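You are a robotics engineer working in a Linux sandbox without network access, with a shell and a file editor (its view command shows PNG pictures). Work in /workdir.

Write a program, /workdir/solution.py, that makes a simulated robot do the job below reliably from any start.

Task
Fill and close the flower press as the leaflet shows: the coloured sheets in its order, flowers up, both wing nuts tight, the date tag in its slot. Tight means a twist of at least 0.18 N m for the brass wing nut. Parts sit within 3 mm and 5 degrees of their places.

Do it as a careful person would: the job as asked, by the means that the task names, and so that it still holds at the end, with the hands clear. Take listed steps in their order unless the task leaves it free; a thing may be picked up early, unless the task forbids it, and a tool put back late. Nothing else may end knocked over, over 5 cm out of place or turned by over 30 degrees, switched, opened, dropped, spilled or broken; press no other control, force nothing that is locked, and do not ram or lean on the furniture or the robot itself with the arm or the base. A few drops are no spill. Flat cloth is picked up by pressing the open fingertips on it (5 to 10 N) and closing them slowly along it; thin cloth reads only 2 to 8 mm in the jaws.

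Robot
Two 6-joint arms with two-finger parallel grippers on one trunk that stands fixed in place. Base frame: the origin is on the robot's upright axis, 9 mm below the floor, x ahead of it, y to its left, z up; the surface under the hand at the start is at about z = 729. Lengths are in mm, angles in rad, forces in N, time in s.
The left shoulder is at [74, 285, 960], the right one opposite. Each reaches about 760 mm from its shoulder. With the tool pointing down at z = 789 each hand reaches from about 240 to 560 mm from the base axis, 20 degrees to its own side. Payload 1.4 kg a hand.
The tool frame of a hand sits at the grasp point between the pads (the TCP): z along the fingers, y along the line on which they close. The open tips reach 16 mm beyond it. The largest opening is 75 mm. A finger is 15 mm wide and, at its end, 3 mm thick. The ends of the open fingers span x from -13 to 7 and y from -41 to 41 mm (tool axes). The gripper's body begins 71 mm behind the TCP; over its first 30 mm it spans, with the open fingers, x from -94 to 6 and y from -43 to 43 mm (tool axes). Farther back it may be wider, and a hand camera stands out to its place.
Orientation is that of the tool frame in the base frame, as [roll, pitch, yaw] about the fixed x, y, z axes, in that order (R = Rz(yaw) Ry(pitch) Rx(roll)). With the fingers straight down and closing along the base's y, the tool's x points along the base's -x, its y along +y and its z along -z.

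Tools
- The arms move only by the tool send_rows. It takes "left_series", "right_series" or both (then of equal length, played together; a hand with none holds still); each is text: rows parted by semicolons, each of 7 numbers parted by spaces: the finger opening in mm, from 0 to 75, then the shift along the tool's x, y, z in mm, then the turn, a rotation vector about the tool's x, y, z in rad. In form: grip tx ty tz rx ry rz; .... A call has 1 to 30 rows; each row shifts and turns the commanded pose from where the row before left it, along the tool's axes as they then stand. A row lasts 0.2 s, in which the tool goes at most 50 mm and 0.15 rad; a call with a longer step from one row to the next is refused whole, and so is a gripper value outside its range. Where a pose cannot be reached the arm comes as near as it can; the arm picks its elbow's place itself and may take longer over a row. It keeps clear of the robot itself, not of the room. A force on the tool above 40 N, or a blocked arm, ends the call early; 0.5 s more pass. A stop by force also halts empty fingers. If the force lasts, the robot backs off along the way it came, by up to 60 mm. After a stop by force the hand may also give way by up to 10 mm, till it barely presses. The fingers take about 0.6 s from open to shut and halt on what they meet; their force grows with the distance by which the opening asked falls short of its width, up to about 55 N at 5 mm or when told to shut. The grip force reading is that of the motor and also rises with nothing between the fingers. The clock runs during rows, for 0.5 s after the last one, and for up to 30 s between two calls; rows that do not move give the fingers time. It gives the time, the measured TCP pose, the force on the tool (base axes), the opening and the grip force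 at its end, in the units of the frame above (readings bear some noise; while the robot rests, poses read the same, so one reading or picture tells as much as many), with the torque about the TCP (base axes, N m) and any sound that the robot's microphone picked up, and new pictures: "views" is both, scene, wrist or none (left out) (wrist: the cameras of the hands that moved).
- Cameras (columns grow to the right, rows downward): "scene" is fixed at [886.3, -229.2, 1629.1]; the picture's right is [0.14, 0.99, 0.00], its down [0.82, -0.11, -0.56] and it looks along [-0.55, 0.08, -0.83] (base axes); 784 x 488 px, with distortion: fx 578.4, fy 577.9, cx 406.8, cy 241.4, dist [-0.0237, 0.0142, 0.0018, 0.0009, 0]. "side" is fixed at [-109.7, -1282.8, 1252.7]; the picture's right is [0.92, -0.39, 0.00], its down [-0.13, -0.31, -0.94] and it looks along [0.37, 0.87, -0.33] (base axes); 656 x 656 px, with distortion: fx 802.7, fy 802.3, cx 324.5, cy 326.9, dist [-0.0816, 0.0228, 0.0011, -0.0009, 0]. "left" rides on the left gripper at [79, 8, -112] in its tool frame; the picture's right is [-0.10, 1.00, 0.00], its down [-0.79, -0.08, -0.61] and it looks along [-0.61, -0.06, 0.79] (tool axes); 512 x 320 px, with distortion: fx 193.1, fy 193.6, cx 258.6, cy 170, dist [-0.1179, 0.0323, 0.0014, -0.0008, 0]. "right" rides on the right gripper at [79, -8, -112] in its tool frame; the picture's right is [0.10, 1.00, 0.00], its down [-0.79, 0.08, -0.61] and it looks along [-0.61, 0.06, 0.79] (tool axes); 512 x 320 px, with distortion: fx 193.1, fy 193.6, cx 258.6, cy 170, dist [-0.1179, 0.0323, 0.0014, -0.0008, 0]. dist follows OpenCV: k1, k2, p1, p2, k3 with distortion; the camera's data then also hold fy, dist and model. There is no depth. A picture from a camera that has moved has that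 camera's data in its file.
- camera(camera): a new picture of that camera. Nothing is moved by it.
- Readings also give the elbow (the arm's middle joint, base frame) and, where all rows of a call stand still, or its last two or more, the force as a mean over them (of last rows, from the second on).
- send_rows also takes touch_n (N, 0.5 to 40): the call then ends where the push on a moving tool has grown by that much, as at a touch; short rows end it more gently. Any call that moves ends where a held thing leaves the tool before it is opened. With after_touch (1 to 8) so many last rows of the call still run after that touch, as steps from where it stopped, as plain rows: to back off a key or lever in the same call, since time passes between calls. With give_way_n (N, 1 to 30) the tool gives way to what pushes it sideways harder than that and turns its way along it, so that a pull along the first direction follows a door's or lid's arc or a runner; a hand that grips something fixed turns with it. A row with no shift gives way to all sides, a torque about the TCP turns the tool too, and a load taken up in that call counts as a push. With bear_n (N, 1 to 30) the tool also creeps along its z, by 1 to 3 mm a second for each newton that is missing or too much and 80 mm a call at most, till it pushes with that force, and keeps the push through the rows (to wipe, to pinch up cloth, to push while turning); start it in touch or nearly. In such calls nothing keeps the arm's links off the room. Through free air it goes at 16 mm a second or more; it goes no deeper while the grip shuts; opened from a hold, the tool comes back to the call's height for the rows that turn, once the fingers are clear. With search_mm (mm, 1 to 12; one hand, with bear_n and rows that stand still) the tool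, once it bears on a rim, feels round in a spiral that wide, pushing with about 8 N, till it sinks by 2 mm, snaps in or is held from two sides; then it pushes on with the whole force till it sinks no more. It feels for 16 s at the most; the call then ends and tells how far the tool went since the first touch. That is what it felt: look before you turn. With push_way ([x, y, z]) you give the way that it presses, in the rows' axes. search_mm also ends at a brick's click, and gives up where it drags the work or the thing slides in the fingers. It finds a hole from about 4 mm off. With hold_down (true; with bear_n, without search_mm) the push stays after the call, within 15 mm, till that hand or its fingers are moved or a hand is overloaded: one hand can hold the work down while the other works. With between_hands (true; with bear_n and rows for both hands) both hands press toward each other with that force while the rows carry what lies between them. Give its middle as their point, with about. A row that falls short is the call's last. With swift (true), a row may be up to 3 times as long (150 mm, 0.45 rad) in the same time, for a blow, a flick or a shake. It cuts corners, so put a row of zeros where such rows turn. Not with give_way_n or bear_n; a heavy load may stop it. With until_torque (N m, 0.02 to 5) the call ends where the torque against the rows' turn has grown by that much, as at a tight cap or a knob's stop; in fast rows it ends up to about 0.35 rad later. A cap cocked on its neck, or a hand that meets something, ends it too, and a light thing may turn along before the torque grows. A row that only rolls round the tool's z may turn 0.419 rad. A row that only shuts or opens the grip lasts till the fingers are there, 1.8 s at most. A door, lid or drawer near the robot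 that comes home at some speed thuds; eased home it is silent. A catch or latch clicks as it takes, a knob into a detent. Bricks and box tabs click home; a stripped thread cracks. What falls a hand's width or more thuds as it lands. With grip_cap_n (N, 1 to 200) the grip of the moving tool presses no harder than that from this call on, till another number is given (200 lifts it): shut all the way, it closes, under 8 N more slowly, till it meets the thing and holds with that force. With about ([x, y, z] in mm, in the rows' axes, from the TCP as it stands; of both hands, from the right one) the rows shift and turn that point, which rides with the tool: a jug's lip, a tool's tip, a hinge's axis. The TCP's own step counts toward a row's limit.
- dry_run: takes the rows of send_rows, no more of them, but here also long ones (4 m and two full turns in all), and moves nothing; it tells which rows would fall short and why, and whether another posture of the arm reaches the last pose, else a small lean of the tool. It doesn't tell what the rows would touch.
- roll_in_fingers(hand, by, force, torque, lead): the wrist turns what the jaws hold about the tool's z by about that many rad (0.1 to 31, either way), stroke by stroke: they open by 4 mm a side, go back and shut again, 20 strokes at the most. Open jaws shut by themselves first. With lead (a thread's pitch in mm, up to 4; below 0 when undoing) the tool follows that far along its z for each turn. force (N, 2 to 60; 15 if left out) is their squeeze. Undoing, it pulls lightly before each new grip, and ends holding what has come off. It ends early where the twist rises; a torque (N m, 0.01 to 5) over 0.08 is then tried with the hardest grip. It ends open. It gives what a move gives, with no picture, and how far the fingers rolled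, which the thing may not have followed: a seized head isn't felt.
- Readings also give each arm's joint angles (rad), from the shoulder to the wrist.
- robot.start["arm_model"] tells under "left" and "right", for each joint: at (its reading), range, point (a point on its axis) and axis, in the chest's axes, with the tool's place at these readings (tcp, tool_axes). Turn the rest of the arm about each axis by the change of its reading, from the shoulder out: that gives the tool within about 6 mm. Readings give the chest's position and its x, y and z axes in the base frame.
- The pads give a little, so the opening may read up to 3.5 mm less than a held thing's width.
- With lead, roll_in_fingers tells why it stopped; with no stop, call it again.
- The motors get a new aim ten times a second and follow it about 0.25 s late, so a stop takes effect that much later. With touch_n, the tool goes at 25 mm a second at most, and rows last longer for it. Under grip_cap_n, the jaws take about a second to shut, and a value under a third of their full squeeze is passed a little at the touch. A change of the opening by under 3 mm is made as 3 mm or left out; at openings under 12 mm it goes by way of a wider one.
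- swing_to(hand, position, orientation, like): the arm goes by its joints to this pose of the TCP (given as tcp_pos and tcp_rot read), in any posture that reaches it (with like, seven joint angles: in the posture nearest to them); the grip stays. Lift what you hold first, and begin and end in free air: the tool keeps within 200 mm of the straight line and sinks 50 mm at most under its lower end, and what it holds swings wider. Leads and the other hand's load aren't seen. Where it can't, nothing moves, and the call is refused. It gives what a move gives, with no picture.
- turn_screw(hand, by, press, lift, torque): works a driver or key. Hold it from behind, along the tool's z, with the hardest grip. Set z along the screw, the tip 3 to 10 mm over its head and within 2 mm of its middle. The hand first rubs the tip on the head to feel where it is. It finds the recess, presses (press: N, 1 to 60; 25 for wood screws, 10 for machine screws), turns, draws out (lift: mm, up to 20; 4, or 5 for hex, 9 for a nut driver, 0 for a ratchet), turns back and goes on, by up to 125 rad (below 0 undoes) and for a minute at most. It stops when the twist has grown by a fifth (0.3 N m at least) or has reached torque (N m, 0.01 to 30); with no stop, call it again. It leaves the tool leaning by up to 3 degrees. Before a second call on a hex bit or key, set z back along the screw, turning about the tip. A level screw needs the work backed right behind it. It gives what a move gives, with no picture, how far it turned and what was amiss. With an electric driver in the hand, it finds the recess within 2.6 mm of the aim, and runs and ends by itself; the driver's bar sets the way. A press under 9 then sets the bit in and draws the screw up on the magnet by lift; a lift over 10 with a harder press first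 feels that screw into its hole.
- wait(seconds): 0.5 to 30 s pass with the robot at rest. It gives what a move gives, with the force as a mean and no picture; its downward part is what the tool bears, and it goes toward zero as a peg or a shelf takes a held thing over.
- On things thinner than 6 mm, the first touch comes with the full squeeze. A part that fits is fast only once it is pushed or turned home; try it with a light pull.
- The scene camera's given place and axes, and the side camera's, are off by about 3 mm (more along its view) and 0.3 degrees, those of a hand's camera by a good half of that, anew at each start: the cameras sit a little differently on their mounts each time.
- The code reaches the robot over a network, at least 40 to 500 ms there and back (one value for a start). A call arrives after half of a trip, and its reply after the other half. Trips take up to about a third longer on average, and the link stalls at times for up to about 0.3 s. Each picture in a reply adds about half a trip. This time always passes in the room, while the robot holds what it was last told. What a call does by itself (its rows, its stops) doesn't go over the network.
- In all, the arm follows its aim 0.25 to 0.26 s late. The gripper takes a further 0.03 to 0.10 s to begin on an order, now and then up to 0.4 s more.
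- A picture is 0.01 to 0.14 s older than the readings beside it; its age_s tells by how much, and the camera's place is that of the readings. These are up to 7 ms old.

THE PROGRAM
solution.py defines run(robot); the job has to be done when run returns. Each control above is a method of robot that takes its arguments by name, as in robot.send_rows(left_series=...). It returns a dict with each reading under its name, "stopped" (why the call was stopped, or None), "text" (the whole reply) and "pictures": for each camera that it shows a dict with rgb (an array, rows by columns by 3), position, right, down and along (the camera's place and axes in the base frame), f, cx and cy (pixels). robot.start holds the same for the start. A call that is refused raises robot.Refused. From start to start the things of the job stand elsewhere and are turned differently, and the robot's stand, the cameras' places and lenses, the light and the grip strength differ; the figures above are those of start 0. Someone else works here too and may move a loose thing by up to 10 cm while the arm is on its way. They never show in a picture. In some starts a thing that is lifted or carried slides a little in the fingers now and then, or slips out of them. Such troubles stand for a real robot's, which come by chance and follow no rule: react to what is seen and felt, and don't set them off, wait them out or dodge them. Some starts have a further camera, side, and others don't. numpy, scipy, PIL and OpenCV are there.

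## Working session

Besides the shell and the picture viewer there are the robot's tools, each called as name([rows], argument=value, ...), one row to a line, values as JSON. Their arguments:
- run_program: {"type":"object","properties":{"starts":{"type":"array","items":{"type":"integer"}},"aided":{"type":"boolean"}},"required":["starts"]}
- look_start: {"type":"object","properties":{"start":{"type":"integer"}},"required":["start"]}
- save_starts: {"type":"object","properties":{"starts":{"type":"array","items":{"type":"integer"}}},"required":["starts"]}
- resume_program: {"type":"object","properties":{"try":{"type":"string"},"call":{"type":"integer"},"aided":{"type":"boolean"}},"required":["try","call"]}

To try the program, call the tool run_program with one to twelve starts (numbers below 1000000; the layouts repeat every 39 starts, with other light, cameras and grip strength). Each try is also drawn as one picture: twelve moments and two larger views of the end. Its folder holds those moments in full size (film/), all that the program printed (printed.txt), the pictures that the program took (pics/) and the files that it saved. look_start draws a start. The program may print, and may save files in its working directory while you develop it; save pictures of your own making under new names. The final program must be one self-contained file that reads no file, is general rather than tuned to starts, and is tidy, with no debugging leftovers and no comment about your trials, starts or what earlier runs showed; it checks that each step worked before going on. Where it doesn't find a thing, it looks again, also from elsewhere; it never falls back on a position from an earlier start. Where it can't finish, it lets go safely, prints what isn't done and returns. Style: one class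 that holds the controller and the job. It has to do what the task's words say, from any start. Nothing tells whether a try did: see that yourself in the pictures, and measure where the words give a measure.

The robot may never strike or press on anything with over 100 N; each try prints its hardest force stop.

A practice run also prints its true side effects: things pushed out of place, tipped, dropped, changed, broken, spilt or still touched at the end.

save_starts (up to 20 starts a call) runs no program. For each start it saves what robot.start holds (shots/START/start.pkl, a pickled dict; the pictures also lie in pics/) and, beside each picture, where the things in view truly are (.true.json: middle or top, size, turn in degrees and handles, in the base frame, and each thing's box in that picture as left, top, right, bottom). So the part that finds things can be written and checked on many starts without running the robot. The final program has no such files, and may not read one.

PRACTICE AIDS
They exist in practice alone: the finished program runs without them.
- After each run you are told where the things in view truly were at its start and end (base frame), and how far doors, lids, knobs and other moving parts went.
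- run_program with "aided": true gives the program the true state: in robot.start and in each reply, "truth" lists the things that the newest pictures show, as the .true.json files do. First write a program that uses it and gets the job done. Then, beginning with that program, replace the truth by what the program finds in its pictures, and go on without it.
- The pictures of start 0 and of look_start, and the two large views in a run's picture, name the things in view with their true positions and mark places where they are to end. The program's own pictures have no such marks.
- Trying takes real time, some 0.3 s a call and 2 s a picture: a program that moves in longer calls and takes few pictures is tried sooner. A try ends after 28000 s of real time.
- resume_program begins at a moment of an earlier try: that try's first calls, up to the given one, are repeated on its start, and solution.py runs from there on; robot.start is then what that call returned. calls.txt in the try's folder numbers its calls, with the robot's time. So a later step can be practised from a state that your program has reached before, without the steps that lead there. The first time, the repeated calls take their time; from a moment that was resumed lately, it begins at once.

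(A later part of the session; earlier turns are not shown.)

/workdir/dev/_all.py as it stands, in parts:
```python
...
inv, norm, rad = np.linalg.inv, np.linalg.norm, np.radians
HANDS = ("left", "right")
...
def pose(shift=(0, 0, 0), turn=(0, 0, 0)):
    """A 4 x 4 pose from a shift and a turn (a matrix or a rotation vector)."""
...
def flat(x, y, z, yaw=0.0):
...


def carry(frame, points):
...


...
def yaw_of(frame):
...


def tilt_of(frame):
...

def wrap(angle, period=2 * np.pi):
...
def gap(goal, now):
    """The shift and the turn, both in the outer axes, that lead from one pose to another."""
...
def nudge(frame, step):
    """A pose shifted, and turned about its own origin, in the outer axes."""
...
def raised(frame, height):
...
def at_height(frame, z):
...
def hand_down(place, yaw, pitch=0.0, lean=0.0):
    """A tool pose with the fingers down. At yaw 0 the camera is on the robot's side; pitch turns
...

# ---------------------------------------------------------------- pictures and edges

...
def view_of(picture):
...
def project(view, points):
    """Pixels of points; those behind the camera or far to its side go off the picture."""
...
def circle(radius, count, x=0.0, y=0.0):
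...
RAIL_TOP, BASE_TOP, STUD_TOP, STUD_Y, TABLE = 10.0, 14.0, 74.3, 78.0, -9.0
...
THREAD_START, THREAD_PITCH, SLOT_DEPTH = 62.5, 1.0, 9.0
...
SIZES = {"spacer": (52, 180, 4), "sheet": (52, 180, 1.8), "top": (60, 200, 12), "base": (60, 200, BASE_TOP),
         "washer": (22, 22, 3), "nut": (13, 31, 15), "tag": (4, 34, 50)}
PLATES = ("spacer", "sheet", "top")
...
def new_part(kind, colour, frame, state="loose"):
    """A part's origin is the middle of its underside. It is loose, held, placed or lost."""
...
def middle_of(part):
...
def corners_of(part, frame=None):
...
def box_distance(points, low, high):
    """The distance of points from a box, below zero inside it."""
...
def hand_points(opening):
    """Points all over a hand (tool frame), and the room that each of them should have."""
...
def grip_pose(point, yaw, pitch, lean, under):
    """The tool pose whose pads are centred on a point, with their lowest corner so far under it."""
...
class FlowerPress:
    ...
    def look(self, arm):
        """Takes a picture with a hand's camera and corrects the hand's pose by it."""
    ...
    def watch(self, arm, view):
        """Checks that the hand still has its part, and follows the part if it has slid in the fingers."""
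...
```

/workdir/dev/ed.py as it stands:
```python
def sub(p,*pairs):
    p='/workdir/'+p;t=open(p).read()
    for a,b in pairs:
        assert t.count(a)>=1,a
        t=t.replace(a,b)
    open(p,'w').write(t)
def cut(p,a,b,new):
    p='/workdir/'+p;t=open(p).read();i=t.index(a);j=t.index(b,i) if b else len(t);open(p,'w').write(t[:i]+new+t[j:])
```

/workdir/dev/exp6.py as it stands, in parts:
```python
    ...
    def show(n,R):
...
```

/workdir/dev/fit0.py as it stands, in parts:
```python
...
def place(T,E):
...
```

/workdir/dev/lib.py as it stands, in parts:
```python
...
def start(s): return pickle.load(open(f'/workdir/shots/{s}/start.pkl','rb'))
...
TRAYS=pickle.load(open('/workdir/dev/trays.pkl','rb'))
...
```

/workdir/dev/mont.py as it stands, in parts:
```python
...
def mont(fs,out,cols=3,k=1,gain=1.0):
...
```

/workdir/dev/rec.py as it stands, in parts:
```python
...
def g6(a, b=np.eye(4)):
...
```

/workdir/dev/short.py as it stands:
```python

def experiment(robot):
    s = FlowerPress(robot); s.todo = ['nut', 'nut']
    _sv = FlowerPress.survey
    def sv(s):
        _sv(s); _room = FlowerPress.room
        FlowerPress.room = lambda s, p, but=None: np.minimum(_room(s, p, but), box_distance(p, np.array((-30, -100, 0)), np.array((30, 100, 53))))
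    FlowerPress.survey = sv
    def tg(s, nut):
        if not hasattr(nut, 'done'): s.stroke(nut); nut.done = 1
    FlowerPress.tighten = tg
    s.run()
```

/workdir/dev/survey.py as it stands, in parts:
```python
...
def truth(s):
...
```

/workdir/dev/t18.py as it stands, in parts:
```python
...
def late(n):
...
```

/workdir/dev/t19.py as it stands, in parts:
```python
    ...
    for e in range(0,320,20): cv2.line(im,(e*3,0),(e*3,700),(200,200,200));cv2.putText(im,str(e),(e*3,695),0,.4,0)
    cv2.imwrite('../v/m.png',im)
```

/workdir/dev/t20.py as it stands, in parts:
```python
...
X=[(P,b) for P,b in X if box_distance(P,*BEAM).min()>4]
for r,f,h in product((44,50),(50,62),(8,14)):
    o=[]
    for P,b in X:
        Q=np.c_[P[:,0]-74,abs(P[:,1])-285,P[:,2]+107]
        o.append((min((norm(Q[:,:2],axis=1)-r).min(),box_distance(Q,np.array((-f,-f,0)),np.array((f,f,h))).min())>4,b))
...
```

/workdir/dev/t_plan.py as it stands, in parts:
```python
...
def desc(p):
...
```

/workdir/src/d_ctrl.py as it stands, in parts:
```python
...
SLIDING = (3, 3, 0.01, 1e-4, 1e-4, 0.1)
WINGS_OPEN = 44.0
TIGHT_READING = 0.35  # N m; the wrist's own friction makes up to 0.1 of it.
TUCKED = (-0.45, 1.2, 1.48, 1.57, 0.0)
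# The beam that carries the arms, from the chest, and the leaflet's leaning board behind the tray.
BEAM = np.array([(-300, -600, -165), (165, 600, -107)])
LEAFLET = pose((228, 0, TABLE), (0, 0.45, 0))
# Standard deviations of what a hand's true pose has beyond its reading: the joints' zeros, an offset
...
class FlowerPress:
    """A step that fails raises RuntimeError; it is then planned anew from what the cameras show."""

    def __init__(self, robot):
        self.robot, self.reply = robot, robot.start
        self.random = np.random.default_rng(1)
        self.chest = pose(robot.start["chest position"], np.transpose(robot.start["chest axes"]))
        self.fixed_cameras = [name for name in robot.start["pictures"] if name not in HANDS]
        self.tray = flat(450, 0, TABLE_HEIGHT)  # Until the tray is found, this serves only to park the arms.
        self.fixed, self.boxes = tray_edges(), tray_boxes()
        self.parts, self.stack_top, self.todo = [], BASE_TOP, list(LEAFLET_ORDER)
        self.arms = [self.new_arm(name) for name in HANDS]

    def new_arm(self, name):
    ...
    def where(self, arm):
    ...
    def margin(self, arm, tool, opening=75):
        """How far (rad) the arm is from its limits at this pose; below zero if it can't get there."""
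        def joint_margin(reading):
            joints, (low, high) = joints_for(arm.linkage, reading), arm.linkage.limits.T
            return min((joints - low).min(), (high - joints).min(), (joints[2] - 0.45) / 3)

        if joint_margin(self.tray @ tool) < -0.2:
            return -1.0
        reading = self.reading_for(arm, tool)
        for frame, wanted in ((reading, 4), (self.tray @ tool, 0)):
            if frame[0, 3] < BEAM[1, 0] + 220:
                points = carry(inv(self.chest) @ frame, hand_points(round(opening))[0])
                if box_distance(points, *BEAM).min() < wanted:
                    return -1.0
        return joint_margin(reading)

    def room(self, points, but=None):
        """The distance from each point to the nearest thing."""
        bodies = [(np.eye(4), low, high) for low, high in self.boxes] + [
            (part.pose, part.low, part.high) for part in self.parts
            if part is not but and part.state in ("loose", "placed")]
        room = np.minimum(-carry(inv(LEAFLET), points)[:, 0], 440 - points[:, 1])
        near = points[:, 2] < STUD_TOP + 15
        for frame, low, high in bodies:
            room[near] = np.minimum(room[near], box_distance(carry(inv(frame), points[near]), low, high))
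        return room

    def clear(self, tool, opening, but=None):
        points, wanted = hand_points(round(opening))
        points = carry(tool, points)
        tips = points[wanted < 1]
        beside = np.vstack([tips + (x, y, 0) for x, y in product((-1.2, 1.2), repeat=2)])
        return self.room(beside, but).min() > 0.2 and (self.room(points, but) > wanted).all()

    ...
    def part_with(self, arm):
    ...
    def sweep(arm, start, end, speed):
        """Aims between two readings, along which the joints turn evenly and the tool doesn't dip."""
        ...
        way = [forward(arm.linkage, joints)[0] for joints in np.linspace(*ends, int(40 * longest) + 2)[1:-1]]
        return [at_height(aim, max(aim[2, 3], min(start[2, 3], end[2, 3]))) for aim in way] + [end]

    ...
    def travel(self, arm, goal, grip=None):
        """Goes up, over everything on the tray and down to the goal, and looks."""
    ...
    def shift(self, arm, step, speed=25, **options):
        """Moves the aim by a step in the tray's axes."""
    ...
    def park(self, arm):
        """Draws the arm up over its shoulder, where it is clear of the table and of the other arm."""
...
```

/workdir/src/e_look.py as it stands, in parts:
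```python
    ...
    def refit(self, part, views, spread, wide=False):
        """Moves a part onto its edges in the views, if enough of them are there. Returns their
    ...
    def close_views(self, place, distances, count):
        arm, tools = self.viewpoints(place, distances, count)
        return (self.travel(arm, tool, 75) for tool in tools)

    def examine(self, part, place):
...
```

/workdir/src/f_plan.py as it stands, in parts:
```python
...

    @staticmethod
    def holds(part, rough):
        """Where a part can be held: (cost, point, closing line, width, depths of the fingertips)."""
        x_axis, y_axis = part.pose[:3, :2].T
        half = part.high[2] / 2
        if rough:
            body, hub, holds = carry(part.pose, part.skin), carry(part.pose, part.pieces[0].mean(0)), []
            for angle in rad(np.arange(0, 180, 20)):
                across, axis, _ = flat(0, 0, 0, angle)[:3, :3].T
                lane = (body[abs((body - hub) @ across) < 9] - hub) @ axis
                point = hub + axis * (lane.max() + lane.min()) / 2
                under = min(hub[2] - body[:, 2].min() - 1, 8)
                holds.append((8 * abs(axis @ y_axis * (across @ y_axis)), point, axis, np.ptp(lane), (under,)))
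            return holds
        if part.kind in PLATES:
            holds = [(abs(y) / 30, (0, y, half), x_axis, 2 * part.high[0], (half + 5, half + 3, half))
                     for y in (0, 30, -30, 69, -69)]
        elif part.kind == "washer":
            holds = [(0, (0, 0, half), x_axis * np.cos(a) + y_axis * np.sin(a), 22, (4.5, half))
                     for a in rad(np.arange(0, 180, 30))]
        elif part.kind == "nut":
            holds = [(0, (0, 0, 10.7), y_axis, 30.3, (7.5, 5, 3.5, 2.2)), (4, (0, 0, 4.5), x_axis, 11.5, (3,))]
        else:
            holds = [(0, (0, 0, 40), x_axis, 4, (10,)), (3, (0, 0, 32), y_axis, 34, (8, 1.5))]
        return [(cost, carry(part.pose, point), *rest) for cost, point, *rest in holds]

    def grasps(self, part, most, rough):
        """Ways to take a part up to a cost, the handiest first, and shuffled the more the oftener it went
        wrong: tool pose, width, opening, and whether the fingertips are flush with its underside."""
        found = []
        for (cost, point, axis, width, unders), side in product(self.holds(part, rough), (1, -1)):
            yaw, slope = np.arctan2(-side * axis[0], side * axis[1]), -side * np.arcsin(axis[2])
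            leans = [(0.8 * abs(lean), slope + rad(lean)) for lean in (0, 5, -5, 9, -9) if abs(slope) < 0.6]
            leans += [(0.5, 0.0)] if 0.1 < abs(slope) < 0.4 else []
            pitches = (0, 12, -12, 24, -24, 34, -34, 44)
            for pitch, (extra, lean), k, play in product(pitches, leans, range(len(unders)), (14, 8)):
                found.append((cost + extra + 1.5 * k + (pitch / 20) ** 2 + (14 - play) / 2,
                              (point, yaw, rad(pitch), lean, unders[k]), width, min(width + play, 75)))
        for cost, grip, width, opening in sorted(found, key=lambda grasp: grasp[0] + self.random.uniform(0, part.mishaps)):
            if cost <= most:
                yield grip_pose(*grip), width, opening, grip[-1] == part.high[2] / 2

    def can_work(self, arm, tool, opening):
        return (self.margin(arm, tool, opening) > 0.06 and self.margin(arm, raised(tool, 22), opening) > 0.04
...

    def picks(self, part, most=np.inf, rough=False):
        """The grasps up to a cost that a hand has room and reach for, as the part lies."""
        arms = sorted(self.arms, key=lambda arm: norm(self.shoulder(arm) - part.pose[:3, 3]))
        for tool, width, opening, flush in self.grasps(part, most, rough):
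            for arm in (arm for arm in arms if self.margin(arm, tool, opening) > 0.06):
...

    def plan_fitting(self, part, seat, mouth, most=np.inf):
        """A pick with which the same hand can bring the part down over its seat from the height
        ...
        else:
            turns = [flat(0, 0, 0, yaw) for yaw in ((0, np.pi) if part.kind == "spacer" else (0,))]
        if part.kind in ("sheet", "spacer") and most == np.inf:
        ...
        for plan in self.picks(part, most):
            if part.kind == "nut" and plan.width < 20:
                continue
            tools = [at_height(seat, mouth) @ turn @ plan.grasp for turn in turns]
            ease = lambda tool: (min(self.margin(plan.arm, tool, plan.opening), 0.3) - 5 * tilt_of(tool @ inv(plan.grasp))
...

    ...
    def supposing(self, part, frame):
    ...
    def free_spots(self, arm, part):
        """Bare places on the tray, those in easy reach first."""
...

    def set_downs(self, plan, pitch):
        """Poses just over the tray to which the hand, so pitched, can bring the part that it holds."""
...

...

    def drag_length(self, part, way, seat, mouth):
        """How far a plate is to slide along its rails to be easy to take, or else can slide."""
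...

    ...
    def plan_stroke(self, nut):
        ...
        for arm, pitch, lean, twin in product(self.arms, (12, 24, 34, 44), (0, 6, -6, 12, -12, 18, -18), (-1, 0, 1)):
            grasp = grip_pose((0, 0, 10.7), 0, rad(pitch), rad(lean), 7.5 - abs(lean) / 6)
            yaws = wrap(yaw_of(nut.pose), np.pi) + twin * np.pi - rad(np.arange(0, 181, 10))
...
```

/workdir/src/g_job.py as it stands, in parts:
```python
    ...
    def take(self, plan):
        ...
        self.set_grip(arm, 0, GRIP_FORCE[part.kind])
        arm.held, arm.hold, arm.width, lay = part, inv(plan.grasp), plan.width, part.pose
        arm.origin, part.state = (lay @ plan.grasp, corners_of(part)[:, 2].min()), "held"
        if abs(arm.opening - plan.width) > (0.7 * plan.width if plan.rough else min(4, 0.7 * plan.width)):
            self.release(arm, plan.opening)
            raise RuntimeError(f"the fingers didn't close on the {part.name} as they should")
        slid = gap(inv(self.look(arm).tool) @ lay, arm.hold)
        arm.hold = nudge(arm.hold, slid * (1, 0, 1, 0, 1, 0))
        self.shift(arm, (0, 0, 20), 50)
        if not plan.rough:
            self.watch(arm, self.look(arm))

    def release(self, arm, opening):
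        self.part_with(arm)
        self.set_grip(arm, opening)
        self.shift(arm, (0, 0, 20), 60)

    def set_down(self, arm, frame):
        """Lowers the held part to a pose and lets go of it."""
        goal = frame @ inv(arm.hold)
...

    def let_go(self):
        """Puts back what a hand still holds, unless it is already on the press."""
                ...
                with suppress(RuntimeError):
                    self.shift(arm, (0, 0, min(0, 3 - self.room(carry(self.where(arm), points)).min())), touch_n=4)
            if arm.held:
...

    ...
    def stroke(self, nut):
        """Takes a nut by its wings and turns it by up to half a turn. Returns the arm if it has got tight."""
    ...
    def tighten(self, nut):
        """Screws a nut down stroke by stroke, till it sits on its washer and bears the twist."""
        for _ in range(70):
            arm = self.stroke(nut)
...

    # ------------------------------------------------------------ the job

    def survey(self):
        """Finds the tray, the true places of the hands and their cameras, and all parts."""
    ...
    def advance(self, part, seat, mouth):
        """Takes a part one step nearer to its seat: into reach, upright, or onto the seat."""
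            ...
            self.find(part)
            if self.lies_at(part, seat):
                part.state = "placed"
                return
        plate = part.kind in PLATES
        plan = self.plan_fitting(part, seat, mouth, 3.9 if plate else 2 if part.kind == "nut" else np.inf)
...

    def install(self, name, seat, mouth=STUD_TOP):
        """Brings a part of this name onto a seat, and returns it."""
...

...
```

```bash
cd /workdir/dev && sed -i 's/P\[:,0\]-74,abs(P\[:,1\])-285/P[:,0]-60,abs(P[:,1])-300/; s/product((44,50),(50,62),(8,14))/product((42,48),(65,75,90),(6,12))/' t20.py && python3 t20.py | sed -n 2,13p | tr '\n' ';'; cat > /tmp/e.py <<'E'
from ed import *
cut('src/f_plan.py','''    @staticmethod
    def holds''','''    def can_work''','''    @staticmethod
    def holds(part, rough):
        """Where a part can be held: cost, point, closing line, width, depths of the fingertips under
        the point, and the depth at which they are flush with the part's underside."""
        x_axis, y_axis, z_axis = part.pose[:3, :3].T
        half = part.high[2] / 2
        if part.kind in PLATES:
            holds = [(abs(y) / 30, (0, y, half), x_axis, 2 * part.high[0], (half + 5, half + 3, half), half)
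                     for y in (0, 30, -30, 69, -69)]
        elif part.kind == "washer":
            holds = [(0, (0, 0, half), x_axis * np.cos(a) + y_axis * np.sin(a), 22, (4.5, half), half)
                     for a in rad(np.arange(0, 180, 30))] + [(6, (0, 0, half), z_axis, 3, (2,), None)] * rough
        elif part.kind == "tag":
            holds = [(0, (0, 0, 40), x_axis, 4, (10,), None), (3, (0, 0, 34), y_axis, 34, (8, 2), 2)]
        else:
            flush = carry(part.pose, WING_TIPS)[2] - corners_of(part)[:, 2].min()
            holds = [(0, WING_TIPS, y_axis, 30.3, (7.5, 5, 3.5) if flush > 7 else (flush,), flush)]
            holds += [(1, (0, 0, 4.5), x_axis, 11.5, (3.5, 2, 0.5), None), (2, (0, 0, 4.5), z_axis, 9, (4.5, 3, 1.5), None),
                      (5, (0, 12, 11), x_axis, 2, (2.5, 1), None), (5, (0, -12, 11), x_axis, 2, (2.5, 1), None)] * rough
        return [(cost, carry(part.pose, point), *rest) for cost, point, *rest in holds]

    @staticmethod
    def attitudes(axis, slack):
        """Attitudes of the hand whose closing line is along an axis, or off it by multiples of the
        slack: (cost, yaw, pitch, lean), and the yaw and the lean that match the axis."""
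        yaw, slope = np.arctan2(-axis[0], axis[1]), -np.arcsin(np.clip(axis[2], -1, 1))
        leans = [(4 * abs(k), slope + k * rad(0.75 * slack or 4.5)) for k in range(-2, 3) if abs(slope) < 0.7]
        leans += [(0.5, 0.0)] if 0.1 < abs(slope) < max(0.4, rad(2.2 * slack)) else []
        for pitch, (cost, lean), k in product((0, 12, -12, 24, -24, 34, -33, 44), leans, range(-2, 3) if slack else (0,)):
            yield (cost + (pitch / 20) ** 2 + 4 * lean ** 2 + 1.5 * k ** 2, yaw + k * rad(slack), rad(pitch), lean), yaw, slope

    def grasps(self, part, most, rough):
        """Ways to take a part up to a cost, the handiest first, and shuffled the more the oftener it
        went wrong. Rough ones serve to lay it elsewhere: the fingers may turn it as they shut."""
        found = []
        for (cost, point, axis, width, unders, flush), side in product(self.holds(part, rough), (1, -1)):
            for (extra, *turn), yaw, slope in self.attitudes(side * axis, rough * (15 if width < 20 else 5)):
                settled = (yaw, turn[1], slope) if rough and width < 20 else turn
                if rough:
                    tilt = self.standing(inv(hand_down(point, *settled)) @ part.pose)[1]
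                    extra += 8 * tilt if tilt < 0.7 and (unders[0] != flush or turn[1] < 0) else TWO_STEPS
                for k, play, aside in product(range(len(unders)), (14, 8), (0, 2.5, -2.5) if rough else (0,)):
                    found.append((cost + extra + 1.5 * k + (14 - play) / 2 + abs(aside),
                                  point, tuple(turn), settled, unders[k], aside, width, play, unders[k] == flush))
        found = sorted((grasp for grasp in found if grasp[0] <= most),
                       key=lambda grasp: grasp[0] + self.random.uniform(0, part.mishaps))
        for _, point, turn, settled, under, aside, width, play, flush in found:
            tool, held = (grip_pose(point, *angles, under) @ pose((aside, 0, 0)) for angles in (turn, settled))
            yield SimpleNamespace(
                part=part, grasp=inv(part.pose) @ tool, hold=inv(held) @ part.pose, turn=turn, rough=rough,
                width=width, opening=min(width + play, 75), flush=flush, press=2 * (flush and under < 4.5))

''')
cut('src/f_plan.py','''        for tool, width, opening, flush in self.grasps''','''    def plan_fitting''','''        out_of_reach = set()
        for plan in self.grasps(part, most, rough):
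            tool = part.pose @ plan.grasp
            for arm in arms:
                if (arm.name, plan.turn) in out_of_reach:
                    continue
                margin = self.margin(arm, tool, plan.opening)
                if margin < 0 and part.kind not in PLATES:
                    out_of_reach.add((arm.name, plan.turn))
                elif margin > 0.06:
                    if not all(self.clear(raised(tool, 2 * plan.flush), gape, part) for gape in (plan.opening, plan.width)):
                        break
                    if self.can_work(arm, tool, plan.opening):
                        yield SimpleNamespace(arm=arm, **vars(plan))

''')
sub('src/f_plan.py',('''            if part.kind == "nut" and plan.width < 20:
                continue
''',''),('''if part.kind == "spacer" else''','''if part.kind == "spacer" or tilt_of(part.pose) > 1 else'''))
cut('src/f_plan.py','''    def set_downs''','''    def drag_length''','''    @staticmethod
    def standing(hold):
        """The hand's pitch at which a part so held is the most upright and level, and its tilt then."""
        pitches = rad(np.arange(-34, 47, 2))
        ups = -np.c_[np.sin(pitches), 0 * pitches, np.cos(pitches)] @ hold[:3, :3]
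        tilts = np.arccos(np.clip(ups[:, 2], -1, 1))
        best = np.argmin(tilts + 0.5 * abs(ups[:, 1]) + 0.1 * abs(pitches))
        return pitches[best], tilts[best]

    def plan_relay(self, part, most=np.inf):
        """A pick and a pose on the tray, in easy reach, where a small part then stands upright, or
        else lies so that it can be stood up next; or None."""
        for plan in islice(self.picks(part, most, rough=True), 8):
            pitch, tilt = self.standing(plan.hold)
            for spot, yaw in product(self.free_spots(plan.arm, part), (0, 30, -30, 60, -60, 90, -90)):
                frame = pose(spot, (hand_down(spot, rad(yaw), pitch) @ plan.hold)[:3, :3])
                plan.over = raised(frame, 1.5 - corners_of(part, frame)[:, 2].min())
                tool = plan.over @ inv(plan.hold)
                if self.can_work(plan.arm, tool, plan.opening) and self.clear(tool, plan.opening, part):
                    with self.supposing(part, raised(plan.over, -1.5)):
                        if tilt < 0.7 or self.plan_relay(part, TWO_STEPS / 2):
                            return plan
        return None

''')
sub('src/g_job.py',("part, inv(plan.grasp), plan.width, part.pose","part, plan.hold, min(plan.width, arm.opening + 2), part.pose"),
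('''        if abs(arm.opening - plan.width) > (0.7 * plan.width if plan.rough else min(4, 0.7 * plan.width)):''','''        if arm.opening < 0.7 or (abs(arm.opening - plan.width) > min(4, 0.7 * plan.width) and not plan.rough):'''),
('''        slid = gap(inv(self.look(arm).tool) @ lay, arm.hold)
        arm.hold = nudge(arm.hold, slid * (1, 0, 1, 0, 1, 0))
        self.shift(arm, (0, 0, 20), 50)
        if not plan.rough:
            self.watch(arm, self.look(arm))
''','''        if not plan.rough:
            slid = gap(inv(self.look(arm).tool) @ lay, arm.hold)
            arm.hold = nudge(arm.hold, slid * (1, 0, 1, 0, 1, 0))
            self.shift(arm, (0, 0, 20), 50)
            self.watch(arm, self.look(arm))
'''))
sub('src/d_ctrl.py',("WINGS_OPEN = 44.0\n","WING_TIPS, WINGS_OPEN = (0, 0, 10.7), 44.0\nTWO_STEPS = 24  # The cost of a grasp that can't stand a part up at once.\n"),
('''                points = carry(inv(self.chest) @ frame, hand_points(round(opening))[0])
                if box_distance(points, *BEAM).min() < wanted:
                    return -1.0
        return joint_margin(reading)
''','''XX'''),('''        for frame, wanted in ((reading, 4), (self.tray @ tool, 0)):
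            if frame[0, 3] < BEAM[1, 0] + 220:
XX''','''        if self.body_room(arm, reading, opening) < 4 or self.body_room(arm, self.tray @ tool, opening) < 0:
            return -1.0
        return joint_margin(reading)

    def body_room(self, arm, tool, opening=75):
        """How far a hand (base frame) is from the robot's beam, its own arm's foot and the other arm."""
        if tool[0, 3] > BEAM[1, 0] + 220:
            return np.inf
        points = carry(tool, hand_points(round(opening))[0])
        points = points[points[:, 0] < max(BEAM[1, 0] + 60, points[:, 0].min() + 1)]
        room = box_distance(carry(inv(self.chest), points), *BEAM)
        for other in self.arms:
            local = points - other.linkage.points[0]
            column = norm(local[:, :2], axis=1) - (48 if other is arm else 140)
            room = np.minimum.reduce([room, column, box_distance(local, *ARM_FOOT)])
        return room.min()
'''),("LEAFLET = pose(","ARM_FOOT = np.array([(-90, -90, -70), (90, 90, -56)])\nLEAFLET = pose("),
('''# The beam that carries the arms, from the chest, and the leaflet's leaning board behind the tray.''','''# The beam that carries the arms (from the chest), an arm's foot (from its first joint), and the
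# leaflet's leaning board behind the tray.'''),
('''    @staticmethod
    def sweep(arm, start, end, speed):
        """Aims between two readings, along which the joints turn evenly and the tool doesn't dip."""''','''    def sweep(self, arm, start, end, speed):
        """Aims between two readings, along which the joints turn evenly; the tool doesn't dip and
        keeps off the robot."""'''),
('''        return [at_height(aim, max(aim[2, 3], min(start[2, 3], end[2, 3]))) for aim in way] + [end]''','''        way = [at_height(aim, max(aim[2, 3], min(start[2, 3], end[2, 3]))) for aim in way]
        outward = lambda aim: (nudge(aim, (x, 0)) for x in range(0, 400, 10))
        return [next(out for out in outward(aim) if self.body_room(arm, out) > 10) for aim in way] + [end]'''))
cut('src/d_ctrl.py','''    def room(self''','''    def clear(''','''    def room(self, points, but=None, most=10):
        """The distance from each point to the nearest thing, as far as it matters."""
        room = np.minimum(np.minimum(-carry(inv(LEAFLET), points)[:, 0], 440 - points[:, 1]), most)
        low, high = points.min(0) - most, points.max(0) + most
        for box in self.boxes[(self.boxes[:, 0] < high).all(1) & (self.boxes[:, 1] > low).all(1)]:
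            near = points[:, 2] < box[1, 2] + most
            room[near] = np.minimum(room[near], box_distance(points[near], *box))
        for part in self.parts:
            if part is not but and part.state in ("loose", "placed"):
                middle, half = middle_of(part), abs(part.pose[:3, :3]) @ (part.high - part.low) / 2
                if (middle - half < high).all() and (middle + half > low).all():
                    near = points[:, 2] < middle[2] + half[2] + most
                    room[near] = np.minimum(room[near], box_distance(carry(inv(part.pose), points[near]), part.low, part.high))
        return room

''')
sub('src/g_job.py',("self.room(carry(self.where(arm), points)).min()","self.room(carry(self.where(arm), points), most=150).min()"))
sub('src/f_plan.py',("grip_pose((0, 0, 10.7), 0","grip_pose(WING_TIPS, 0"))
sub('dev/short.py',("lambda s, p, but=None: np.minimum(_room(s, p, but)","lambda s, p, but=None, most=10: np.minimum(_room(s, p, but, most)"))
E
PYTHONPATH=. python3 /tmp/e.py; cat > t_nuts.py <<'E'
from t18 import *
def nut_poses(s,t):
    tl=t['tilt'];out=[]
    for sg in((1,-1) if tl else (1,)):
        R=Rotation.from_euler('ZXY',[t['yaw']+90,15 if tl==96 else sg*tl if tl<60 else 0,sg*tl if tl>60 else 0],degrees=True).as_matrix()
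        p=new_part('nut','brass',inv(s.tray)@pose(t['centre'],R)@pose((0,0,-7.5)))
        if 0<tl<60 and p.pose[0,2]>0: continue
        z=corners_of(p)[:,2].min();p.pose=raised(p.pose,(0 if z>-4 else -9)-z)
        while s.room(carry(p.pose,p.skin)).min()<-.7: p.pose=nudge(p.pose,(np.sign(p.pose[0,3])*.3,0))
        out.append(p)
    return out
if __name__=='__main__':
  for n in map(int,sys.argv[1:]):
    s=late(n);s.parts=[p for p in s.parts if p.kind!='nut'];N=[nut_poses(s,t) for t in truth(n) if 'nut' in t['name']];base=s.parts
    for i,P in enumerate(N):
      for part in P:
        s.parts=base+[part]+[new_part('nut','brass',Q[0].pose) for Q in N[i+1:]];o=['T%.0f'%np.degrees(tilt_of(part.pose))];t0=time.time();seat=flat(0,78*np.sign(part.pose[1,3]),THREAD_START)
        for k in range(4):
            p=abs(part.pose[2,3])<1 and s.plan_fitting(part,seat,STUD_TOP,2)
            if p: o.append('fit');break
            p=s.plan_relay(part)
            if not p: o.append('**FAIL');break
            o.append('w%.0f+%.0f:%s>%.0f@%.0f,%.0f'%(p.width,p.opening-p.width,desc(p),np.degrees(tilt_of(p.over)),*p.over[:2,3]));part.pose=flat(*p.over[:2,3],0,yaw_of(p.over)) if tilt_of(p.over)<.8 else raised(p.over,-1.5)
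        if len(o)>2 or o[1]!='fit': print(n,'%.0fs'%(time.time()-t0),' '.join(o),flush=True)
E
(python3 t_nuts.py $(seq 0 18) > /tmp/a.txt 2>&1 &) ; timeout 550 python3 t_nuts.py $(seq 19 38) > /tmp/b.txt 2>&1; sleep 15; cat /tmp/a.txt /tmp/b.txt
```

```text
42 65 6 missed 5 lost 11;42 65 12 missed 5 lost 12;42 75 6 missed 5 lost 14;42 75 12 missed 4 lost 17;42 90 6 missed 3 lost 20;42 90 12 missed 1 lost 32;48 65 6 missed 5 lost 13;48 65 12 missed 5 lost 14;48 75 6 missed 5 lost 16;48 75 12 missed 4 lost 19;48 90 6 missed 3 lost 22;48 90 12 missed 1 lost 34;0 0s T0 w12+14:r-16/24/0>0@-30,-245 fit
1 0s T50 w12+14:l2/12/0>4@-130,150 fit
2 0s T0 w12+14:r4/12/0>0@-130,-245 fit
3 0s T12 w30+14:r-46/-12/12>0@-30,-245 fit
4 0s T0 w12+14:l-35/12/0>0@-130,245 fit
4 0s T21 w12+14:r-0/12/0>1@-130,-245 fit
6 0s T0 w12+14:l-4/-24/0>0@20,245 fit
7 0s T0 w12+14:r-12/24/0>0@-30,-245 fit
8 1s T119 w9+14:l-147/34/0>90@-30,245 w30+14:l-90/-24/0>20@-30,245 fit
8 1s T119 w9+14:l-147/34/0>90@-30,245 w30+14:l90/-24/0>20@-30,245 fit
9 1s T96 w30+14:l-4/-12/-0>74@-30,245 w30+14:l36/24/0>16@-30,245 fit
9 1s T96 w30+14:r176/24/0>38@-30,-245 fit
10 0s T0 w12+14:l-94/0/0>0@-130,245 fit
10 0s T0 w30+14:r0/0/0>0@-80,-245 fit
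12 0s T0 w12+14:l4/-12/0>0@70,245 fit
14 1s T0 w2+14:l-68/0/0>0@20,245 fit
16 0s T0 w30+14:r-7/34/0>0@-130,-245 fit
17 0s T0 w12+14:l41/-24/0>0@20,150 fit
17 0s T0 w12+14:l-78/0/0>0@20,150 fit
19 0s T0 w12+14:r-26/0/0>0@-80,-245 fit
20 0s T0 w12+14:r107/0/0>0@-30,-245 fit
22 0s T27 w12+14:l-3/0/0>1@-130,245 fit
23 0s T0 w12+14:r95/0/0>0@-30,-245 fit
25 0s T119 w30+14:r164/0/0>73@-80,-245 w30+14:r-0/-12/0>15@-80,-245 fit
25 0s T119 w30+14:r169/0/0>85@-80,-245 w30+14:r-124/-24/3>15@-80,-245 fit
26 0s T0 w12+14:l-137/0/0>0@-80,245 fit
27 1s T96 w30+14:l-10/-12/0>74@-30,245 w30+14:l31/24/0>16@-30,245 fit
27 1s T96 w9+8:l-107/0/0>90@-30,245 w30+14:l90/-24/-1>20@-30,245 fit
28 0s T0 w30+14:l-120/24/0>0@-130,245 fit
29 1s T96 w30+14:r20/0/0>62@-80,-245 w30+14:r39/24/0>7@-80,-245 fit
29 1s T96 w9+14:r108/0/0>90@-80,-245 w30+14:r-90/-24/-1>20@-80,-245 fit
30 0s T0 w12+14:r-29/-24/0>0@70,-245 fit
30 1s T0 w2+14:r-5/0/0>0@70,-245 fit
31 0s T0 w12+14:r5/24/0>0@-80,-245 fit
32 0s T0 w30+14:l-3/0/0>0@-80,245 fit
```

```bash
cd /workdir/dev && cat > /tmp/e.py <<'E'
from ed import *
cut('src/f_plan.py','''                margin = self.margin(arm, tool, plan.opening)
                if margin < 0 and''','''    def plan_fitting''','''                if self.margin(arm, tool, plan.opening) > 0.06:
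                    if not all(self.clear(raised(tool, 2 * plan.flush), gape, part) for gape in (plan.opening, plan.width)):
                        break
                    if self.can_work(arm, tool, plan.opening):
                        yield SimpleNamespace(arm=arm, **vars(plan))
                if rough:
                    done.add((arm.name, plan.turn))

''')
sub('src/f_plan.py',("out_of_reach","done"),('''                    with self.supposing(part, raised(plan.over, -1.5)):
''','''                    hinge = np.cross((0, 0, 1), frame[:3, 2])
                    fallen = nudge(frame, np.r_[0, 0, 0, hinge * max(1.66 - tilt, 0) / max(norm(hinge), 0.1)])
                    with self.supposing(part, raised(fallen, -corners_of(part, fallen)[:, 2].min())):
'''))
sub('dev/t_nuts.py',("else raised(p.over,-1.5)","else fall(part,p.over)"),("if __name__","""def fall(part,frame):
    hinge = np.cross((0, 0, 1), frame[:3, 2]);f=nudge(frame, np.r_[0, 0, 0, hinge * max(1.66 - tilt_of(frame), 0) / max(norm(hinge), 0.1)]);return raised(f, -corners_of(part, f)[:, 2].min())
if __name__"""))
E
PYTHONPATH=. python3 /tmp/e.py; (timeout 200 python3 t_nuts.py 8 9 25 27 29 34 35 36 37 38 > /tmp/a.txt 2>&1 &) ; timeout 200 python3 t_nuts.py 33 > /tmp/b.txt 2>&1; sleep 25; cat /tmp/a.txt /tmp/b.txt
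```

```text
8 1s T119 w9+14:l-147/34/0>90@-30,245 w30+14:l-90/-24/0>25@-30,245 fit
8 1s T119 w9+14:l-147/34/0>90@-30,245 w30+14:l90/-24/0>25@-30,245 fit
9 1s T96 w30+14:l-4/-12/-0>74@-30,245 w30+14:l-140/-24/0>27@-30,245 fit
9 1s T96 w30+14:r176/24/0>38@-30,-245 fit
25 0s T119 w30+14:r164/0/0>73@-80,-245 w30+14:r-0/-24/0>25@-80,-245 fit
25 0s T119 w30+14:r169/0/0>85@-80,-245 w30+14:r-125/-24/3>25@-80,-245 fit
27 1s T96 w30+14:l-10/-12/0>74@-30,245 w30+14:l115/-24/0>25@-30,245 fit
27 2s T96 w9+8:l-107/0/0>90@-30,245 w30+14:l90/-24/-1>25@-30,245 fit
29 1s T96 w30+14:r20/0/0>62@-80,-245 w30+14:r-120/-24/0>25@-80,-245 fit
29 1s T96 w9+14:r108/0/0>90@-80,-245 w30+14:r-90/-24/-1>25@-80,-245 fit
34 1s T119 w9+14:l-143/34/0>90@-30,245 w30+14:l-90/-24/0>25@-30,245 fit
34 0s T119 w9+14:l52/-12/0>90@-30,245 w30+14:l-90/-24/0>25@-30,245 fit
34 1s T0 w2+14:r46/-12/0>0@-30,-245 fit
35 0s T0 w12+14:r27/24/0>0@-30,-245 fit
36 0s T0 w30+14:r70/34/0>0@-80,-245 fit
37 0s T0 w30+14:r75/34/0>0@-30,-245 fit
38 0s T119 w30+14:l-2/-12/0>61@-30,245 w30+14:l5/-24/-5>25@-30,245 fit
38 0s T119 w30+14:l3/-12/0>97@-30,245 w30+14:l120/-24/-0>27@-30,245 fit
```

```bash
cd /workdir/dev && cat > t21.py <<'E'
from lib import *
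from mont import mont
ims=[]
for n in (33,0,4,12,26,21):
    st=start(n)
    for c in ('scene','side'):
        if c in st['pictures']:
            v=view_of(st['pictures'][c]);v.pose=inv(TRAYS[n])@v.pose;im=np.clip(st['pictures'][c]['rgb'][...,::-1]*1.5,0,255).astype(np.uint8).copy()
            for y in range(-300,301,50):
                for z in (0,100,200): cv2.circle(im,tuple(project(v,carry(LEAFLET,(0,y,z))).astype(int).tolist()),2,(0,0,255) if y else (255,0,0),-1)
            x,y=project(v,(200,0,50)).astype(int);ims.append(np.pad(im,((200,200),(250,250),(0,0)))[y+60:y+340,x+30:x+470].copy());cv2.putText(ims[-1],str(n),(4,14),0,.5,(0,255,255))
mont(ims[:9],'../v/m.png',3)
E
python3 t21.py
```

```text
(no output)
```

View /workdir/v/m.png

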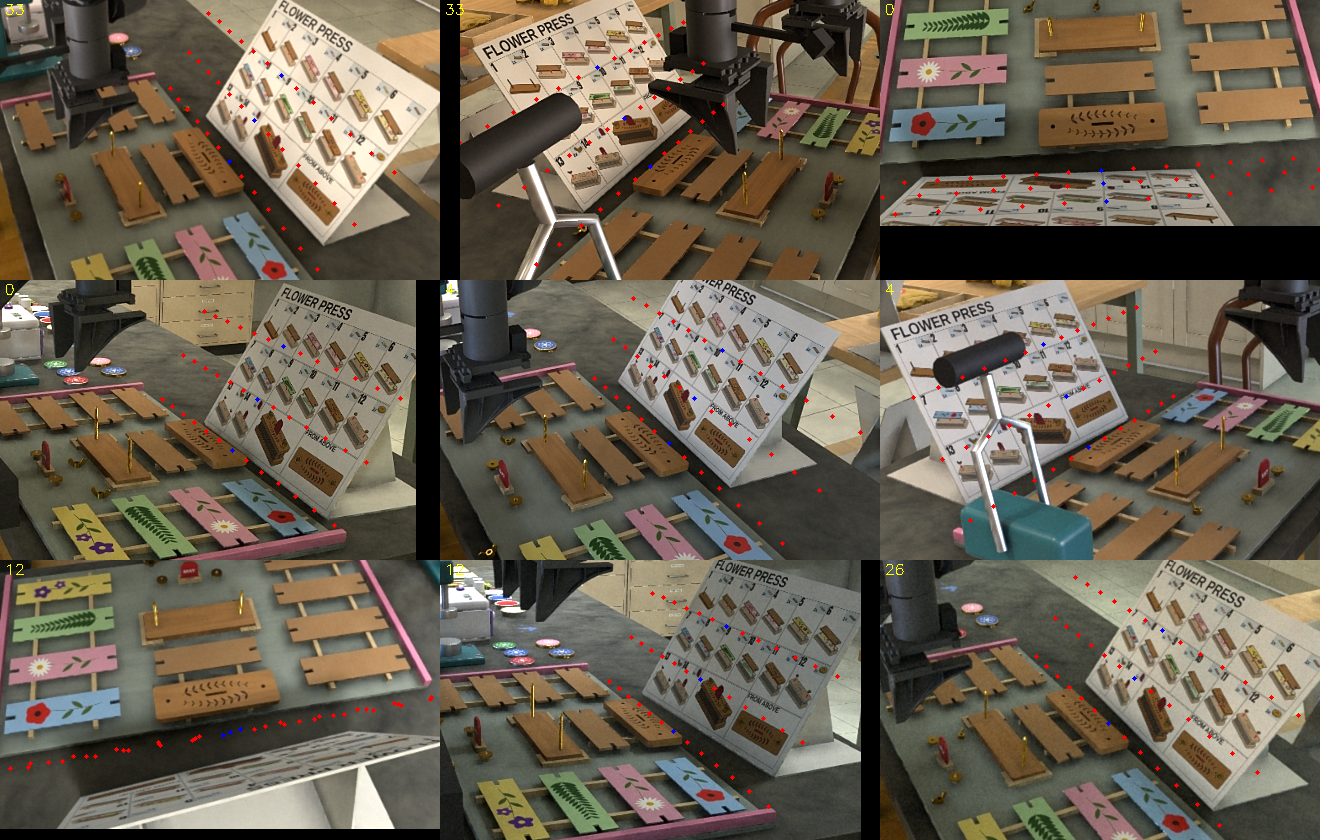

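```bash
cd /workdir/dev && sed -i 's/LEAFLET = pose((228/LEAFLET = pose((238/' ../src/d_ctrl.py && cat > t22.py <<'E'
from t_nuts import *
import cProfile,pstats
s=late(33);s.parts=[p for p in s.parts if p.kind!='nut'];base=s.parts
for part in [p for t in truth(33) if 'nut' in t['name'] for p in nut_poses(s,t)]:
    s.parts=base+[part];t=time.time();P=list(islice(s.picks(part,rough=True),8));print(g6(part.pose),time.time()-t,['w%.0f %s >%.0f'%(p.width,desc(p),np.degrees(s.standing(p.hold)[1])) for p in P],flush=True)
E
timeout 300 python3 t22.py; timeout 100 python3 t_nuts.py 33
```

```text
[229.44 207.3   -0.45 152.74   6.83 -89.97] 0.6424312591552734 ['w30 l5/34/0 >51', 'w30 l0/34/0 >51', 'w30 l10/34/0 >51', 'w30 l5/34/4 >51', 'w30 l5/34/-4 >51', 'w30 l0/34/4 >51', 'w30 l10/34/4 >51', 'w30 l0/34/-4 >51']
[ 216.37  206.13   -0.45 -152.74   -6.83  -89.97] 0.4783508777618408 ['w30 l5/34/0 >107', 'w30 l0/34/0 >107', 'w30 l10/34/0 >107', 'w30 l5/34/4 >107', 'w30 l5/34/-4 >107', 'w30 l0/34/4 >107', 'w30 l10/34/4 >107', 'w30 l0/34/-4 >107']
[-189.71 -261.99   -9.      0.      0.    175.12] 0.6136674880981445 ['w30 r-5/-12/0 >0', 'w30 r0/-12/0 >0', 'w30 r-5/-24/0 >0', 'w30 r-10/-12/0 >0', 'w30 r0/-24/0 >0', 'w30 r-5/-12/4 >4', 'w2 r85/12/0 >0', 'w2 r-95/-12/0 >0']
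33 0s T119 w30+14:l5/34/0>51@-30,245 w30+14:l-145/-24/0>26@-30,245 fit
33 0s T119 w30+14:l5/34/0>107@-30,245 w30+14:l-0/-24/0>37@-30,245 fit
33 0s T0 w30+14:r-5/-12/0>0@-30,-245 fit
```

```bash
cd /workdir/dev && cat > /tmp/e.py <<'E'
from ed import *
sub('src/e_look.py',('''        return (self.travel(arm, tool, 75) for tool in tools)
''','''        for tool in tools:
            with suppress(RuntimeError):
                yield self.travel(arm, tool, 75)
'''))
sub('src/d_ctrl.py',('''                    self.part_with(arm)
                return stopped''','''                    self.part_with(arm)
                self.knocks += not options and ("force" in stopped or "blocked" in stopped)
                if self.knocks == 4:
                    self.knocks += 1
                    raise LookupError("something unseen keeps stopping the arms")
                return stopped'''),("        self.arms = [self.new_arm(name) for name in HANDS]","        self.arms, self.knocks = [self.new_arm(name) for name in HANDS], 0"),
('''    """A step that fails raises RuntimeError; it is then planned anew from what the cameras show."""''','''    """A step that fails raises RuntimeError; it is then planned anew from what the cameras show.
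    LookupError ends the job."""'''))
cut('src/g_job.py','''    @staticmethod
    def lies_at''','''    def let_go''','''    def place(self, part, seat, views=()):
        """Counts a part as placed if it lies on its seat, and returns whether it does."""
        step = gap(part.pose, seat)
        askew = abs(wrap(yaw_of(part.pose), np.pi)) * (part.kind not in ("washer", "nut"))
        if norm(step[:2]) > 3 or abs(step[2]) > 3.5 or max(tilt_of(part.pose), askew) > rad(4):
            return False
        part.pose, part.state = flat(*seat[:3, 3], yaw_of(part.pose)), "placed"
        self.refit(part, views, np.multiply(SLIDING, 0.1))
        return True

    def is_seated(self, arm, part, seat):
        """Whether the hand's camera shows the part on its seat."""
        before = part.pose, part.state
        part.pose, part.state = flat(*seat[:3, 3], yaw_of(part.pose)), "held"
        views = [self.look(arm)]
        spread = (1, 1, 2, 0.03, 0.03, 0.03) if part.kind in PLATES else (0.4, 0.4, 2, 0.02, 0.02, 0.1)
        if self.refit(part, views, spread) and self.place(part, seat, views):
            return True
        part.pose, part.state = before
        return False

    def recover(self, part, trouble):
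        part.mishaps += 1
        if part.mishaps > 8:
            raise LookupError(trouble)
        print(f"Trying again: {trouble}.")
        self.let_go()

''')
cut('src/g_job.py','''        for _ in range(70):''','''    # ------------------------------------------------------------ the job''','''        stud = flat(0, np.sign(nut.pose[1, 3]) * STUD_Y, THREAD_START)
        for _ in range(70):
            self.install(nut, stud)
            try:
                arm = self.stroke(nut)
                if arm:
                    self.shift(arm, (0, 0, 20), 60)
                    if self.is_seated(arm, nut, at_height(nut.pose, self.stack_top + SIZES["washer"][2])):
                        return
            except RuntimeError as trouble:
                self.recover(nut, trouble)
                nut.state = "lost"
        raise LookupError("the nut doesn't get tight")

''')
sub('src/g_job.py',('''            if self.lies_at(part, seat):
                part.state = "placed"
                return
''','''            on_thread = part.kind == "nut" and self.stack_top < part.pose[2, 3] < THREAD_START
            if self.place(part, at_height(seat, part.pose[2, 3]) if on_thread else seat):
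                return
'''))
cut('src/g_job.py','''    def install(self''',None,'''    def install(self, part, seat, mouth=STUD_TOP):
        for _ in range(20):
            if part.state == "placed":
                return
            try:
                self.advance(part, seat, mouth)
            except RuntimeError as trouble:
                self.recover(part, trouble)
        raise LookupError(f"the {part.name} can't be put in its place")

    def do_step(self, name, y):
        """Does one of the leaflet's steps; a washer or a nut goes on the stud at y."""
        free = [part for part in self.parts if part.name == name and part.state != "placed"]
        part = min(free, key=lambda p: p.pose[0, 3] if p.kind in PLATES else -p.pose[1, 3] * y)
        if part.kind in PLATES:
            self.install(part, flat(0, 0, self.stack_top))
            self.stack_top += part.high[2]
        elif part.kind == "washer":
            self.install(part, flat(0, y, self.stack_top))
        elif part.kind == "nut":
            # The second nut presses the stack further, so the first one is tried again after it.
            earlier = [nut for nut in self.parts if nut.kind == "nut" and nut.state == "placed"]
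            self.install(part, flat(0, y, THREAD_START))
            for nut in [part] + earlier:
                self.tighten(nut)
        else:
            self.install(part, flat(0, 0, self.stack_top - SLOT_DEPTH), self.stack_top)

    def run(self):
        try:
            self.survey()
            while self.todo:
                self.do_step(self.todo[0], STUD_Y * (1 if len(self.todo) % 2 else -1))
                self.todo.pop(0)
        except (RuntimeError, LookupError, self.robot.Refused) as trouble:
            print(f"Stopped: {trouble}. Not done: {', '.join(self.todo)}.")
            self.let_go()
        for arm in self.arms:
            with suppress(RuntimeError, LookupError):
                self.park(arm)
''')
E
PYTHONPATH=. python3 /tmp/e.py; cd ..; grep -h "STOP" runs/*/printed.txt | cut -d' ' -f5- | sed 's/[0-9.]\+/N/g' | sort | uniq -c | cut -c1-150; dev/build.sh dev/hook.py dev/short.py
```

```text
      1 stopped in row N (left hand): the force on the tool changed by as much as was asked; the commanded pose now lies on the row's line, as far alo
      7 stopped in row N (left hand): the force on the tool passed its limit at N N (the readings are from after the stop); the commanded pose is now 
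      2 stopped in row N (right hand): the held thing left the tool; the commanded pose is now the measured one
      3 stopped in row N (right hand): the torque grew by the amount asked; the commanded pose is now the measured one
1745 solution.py
```

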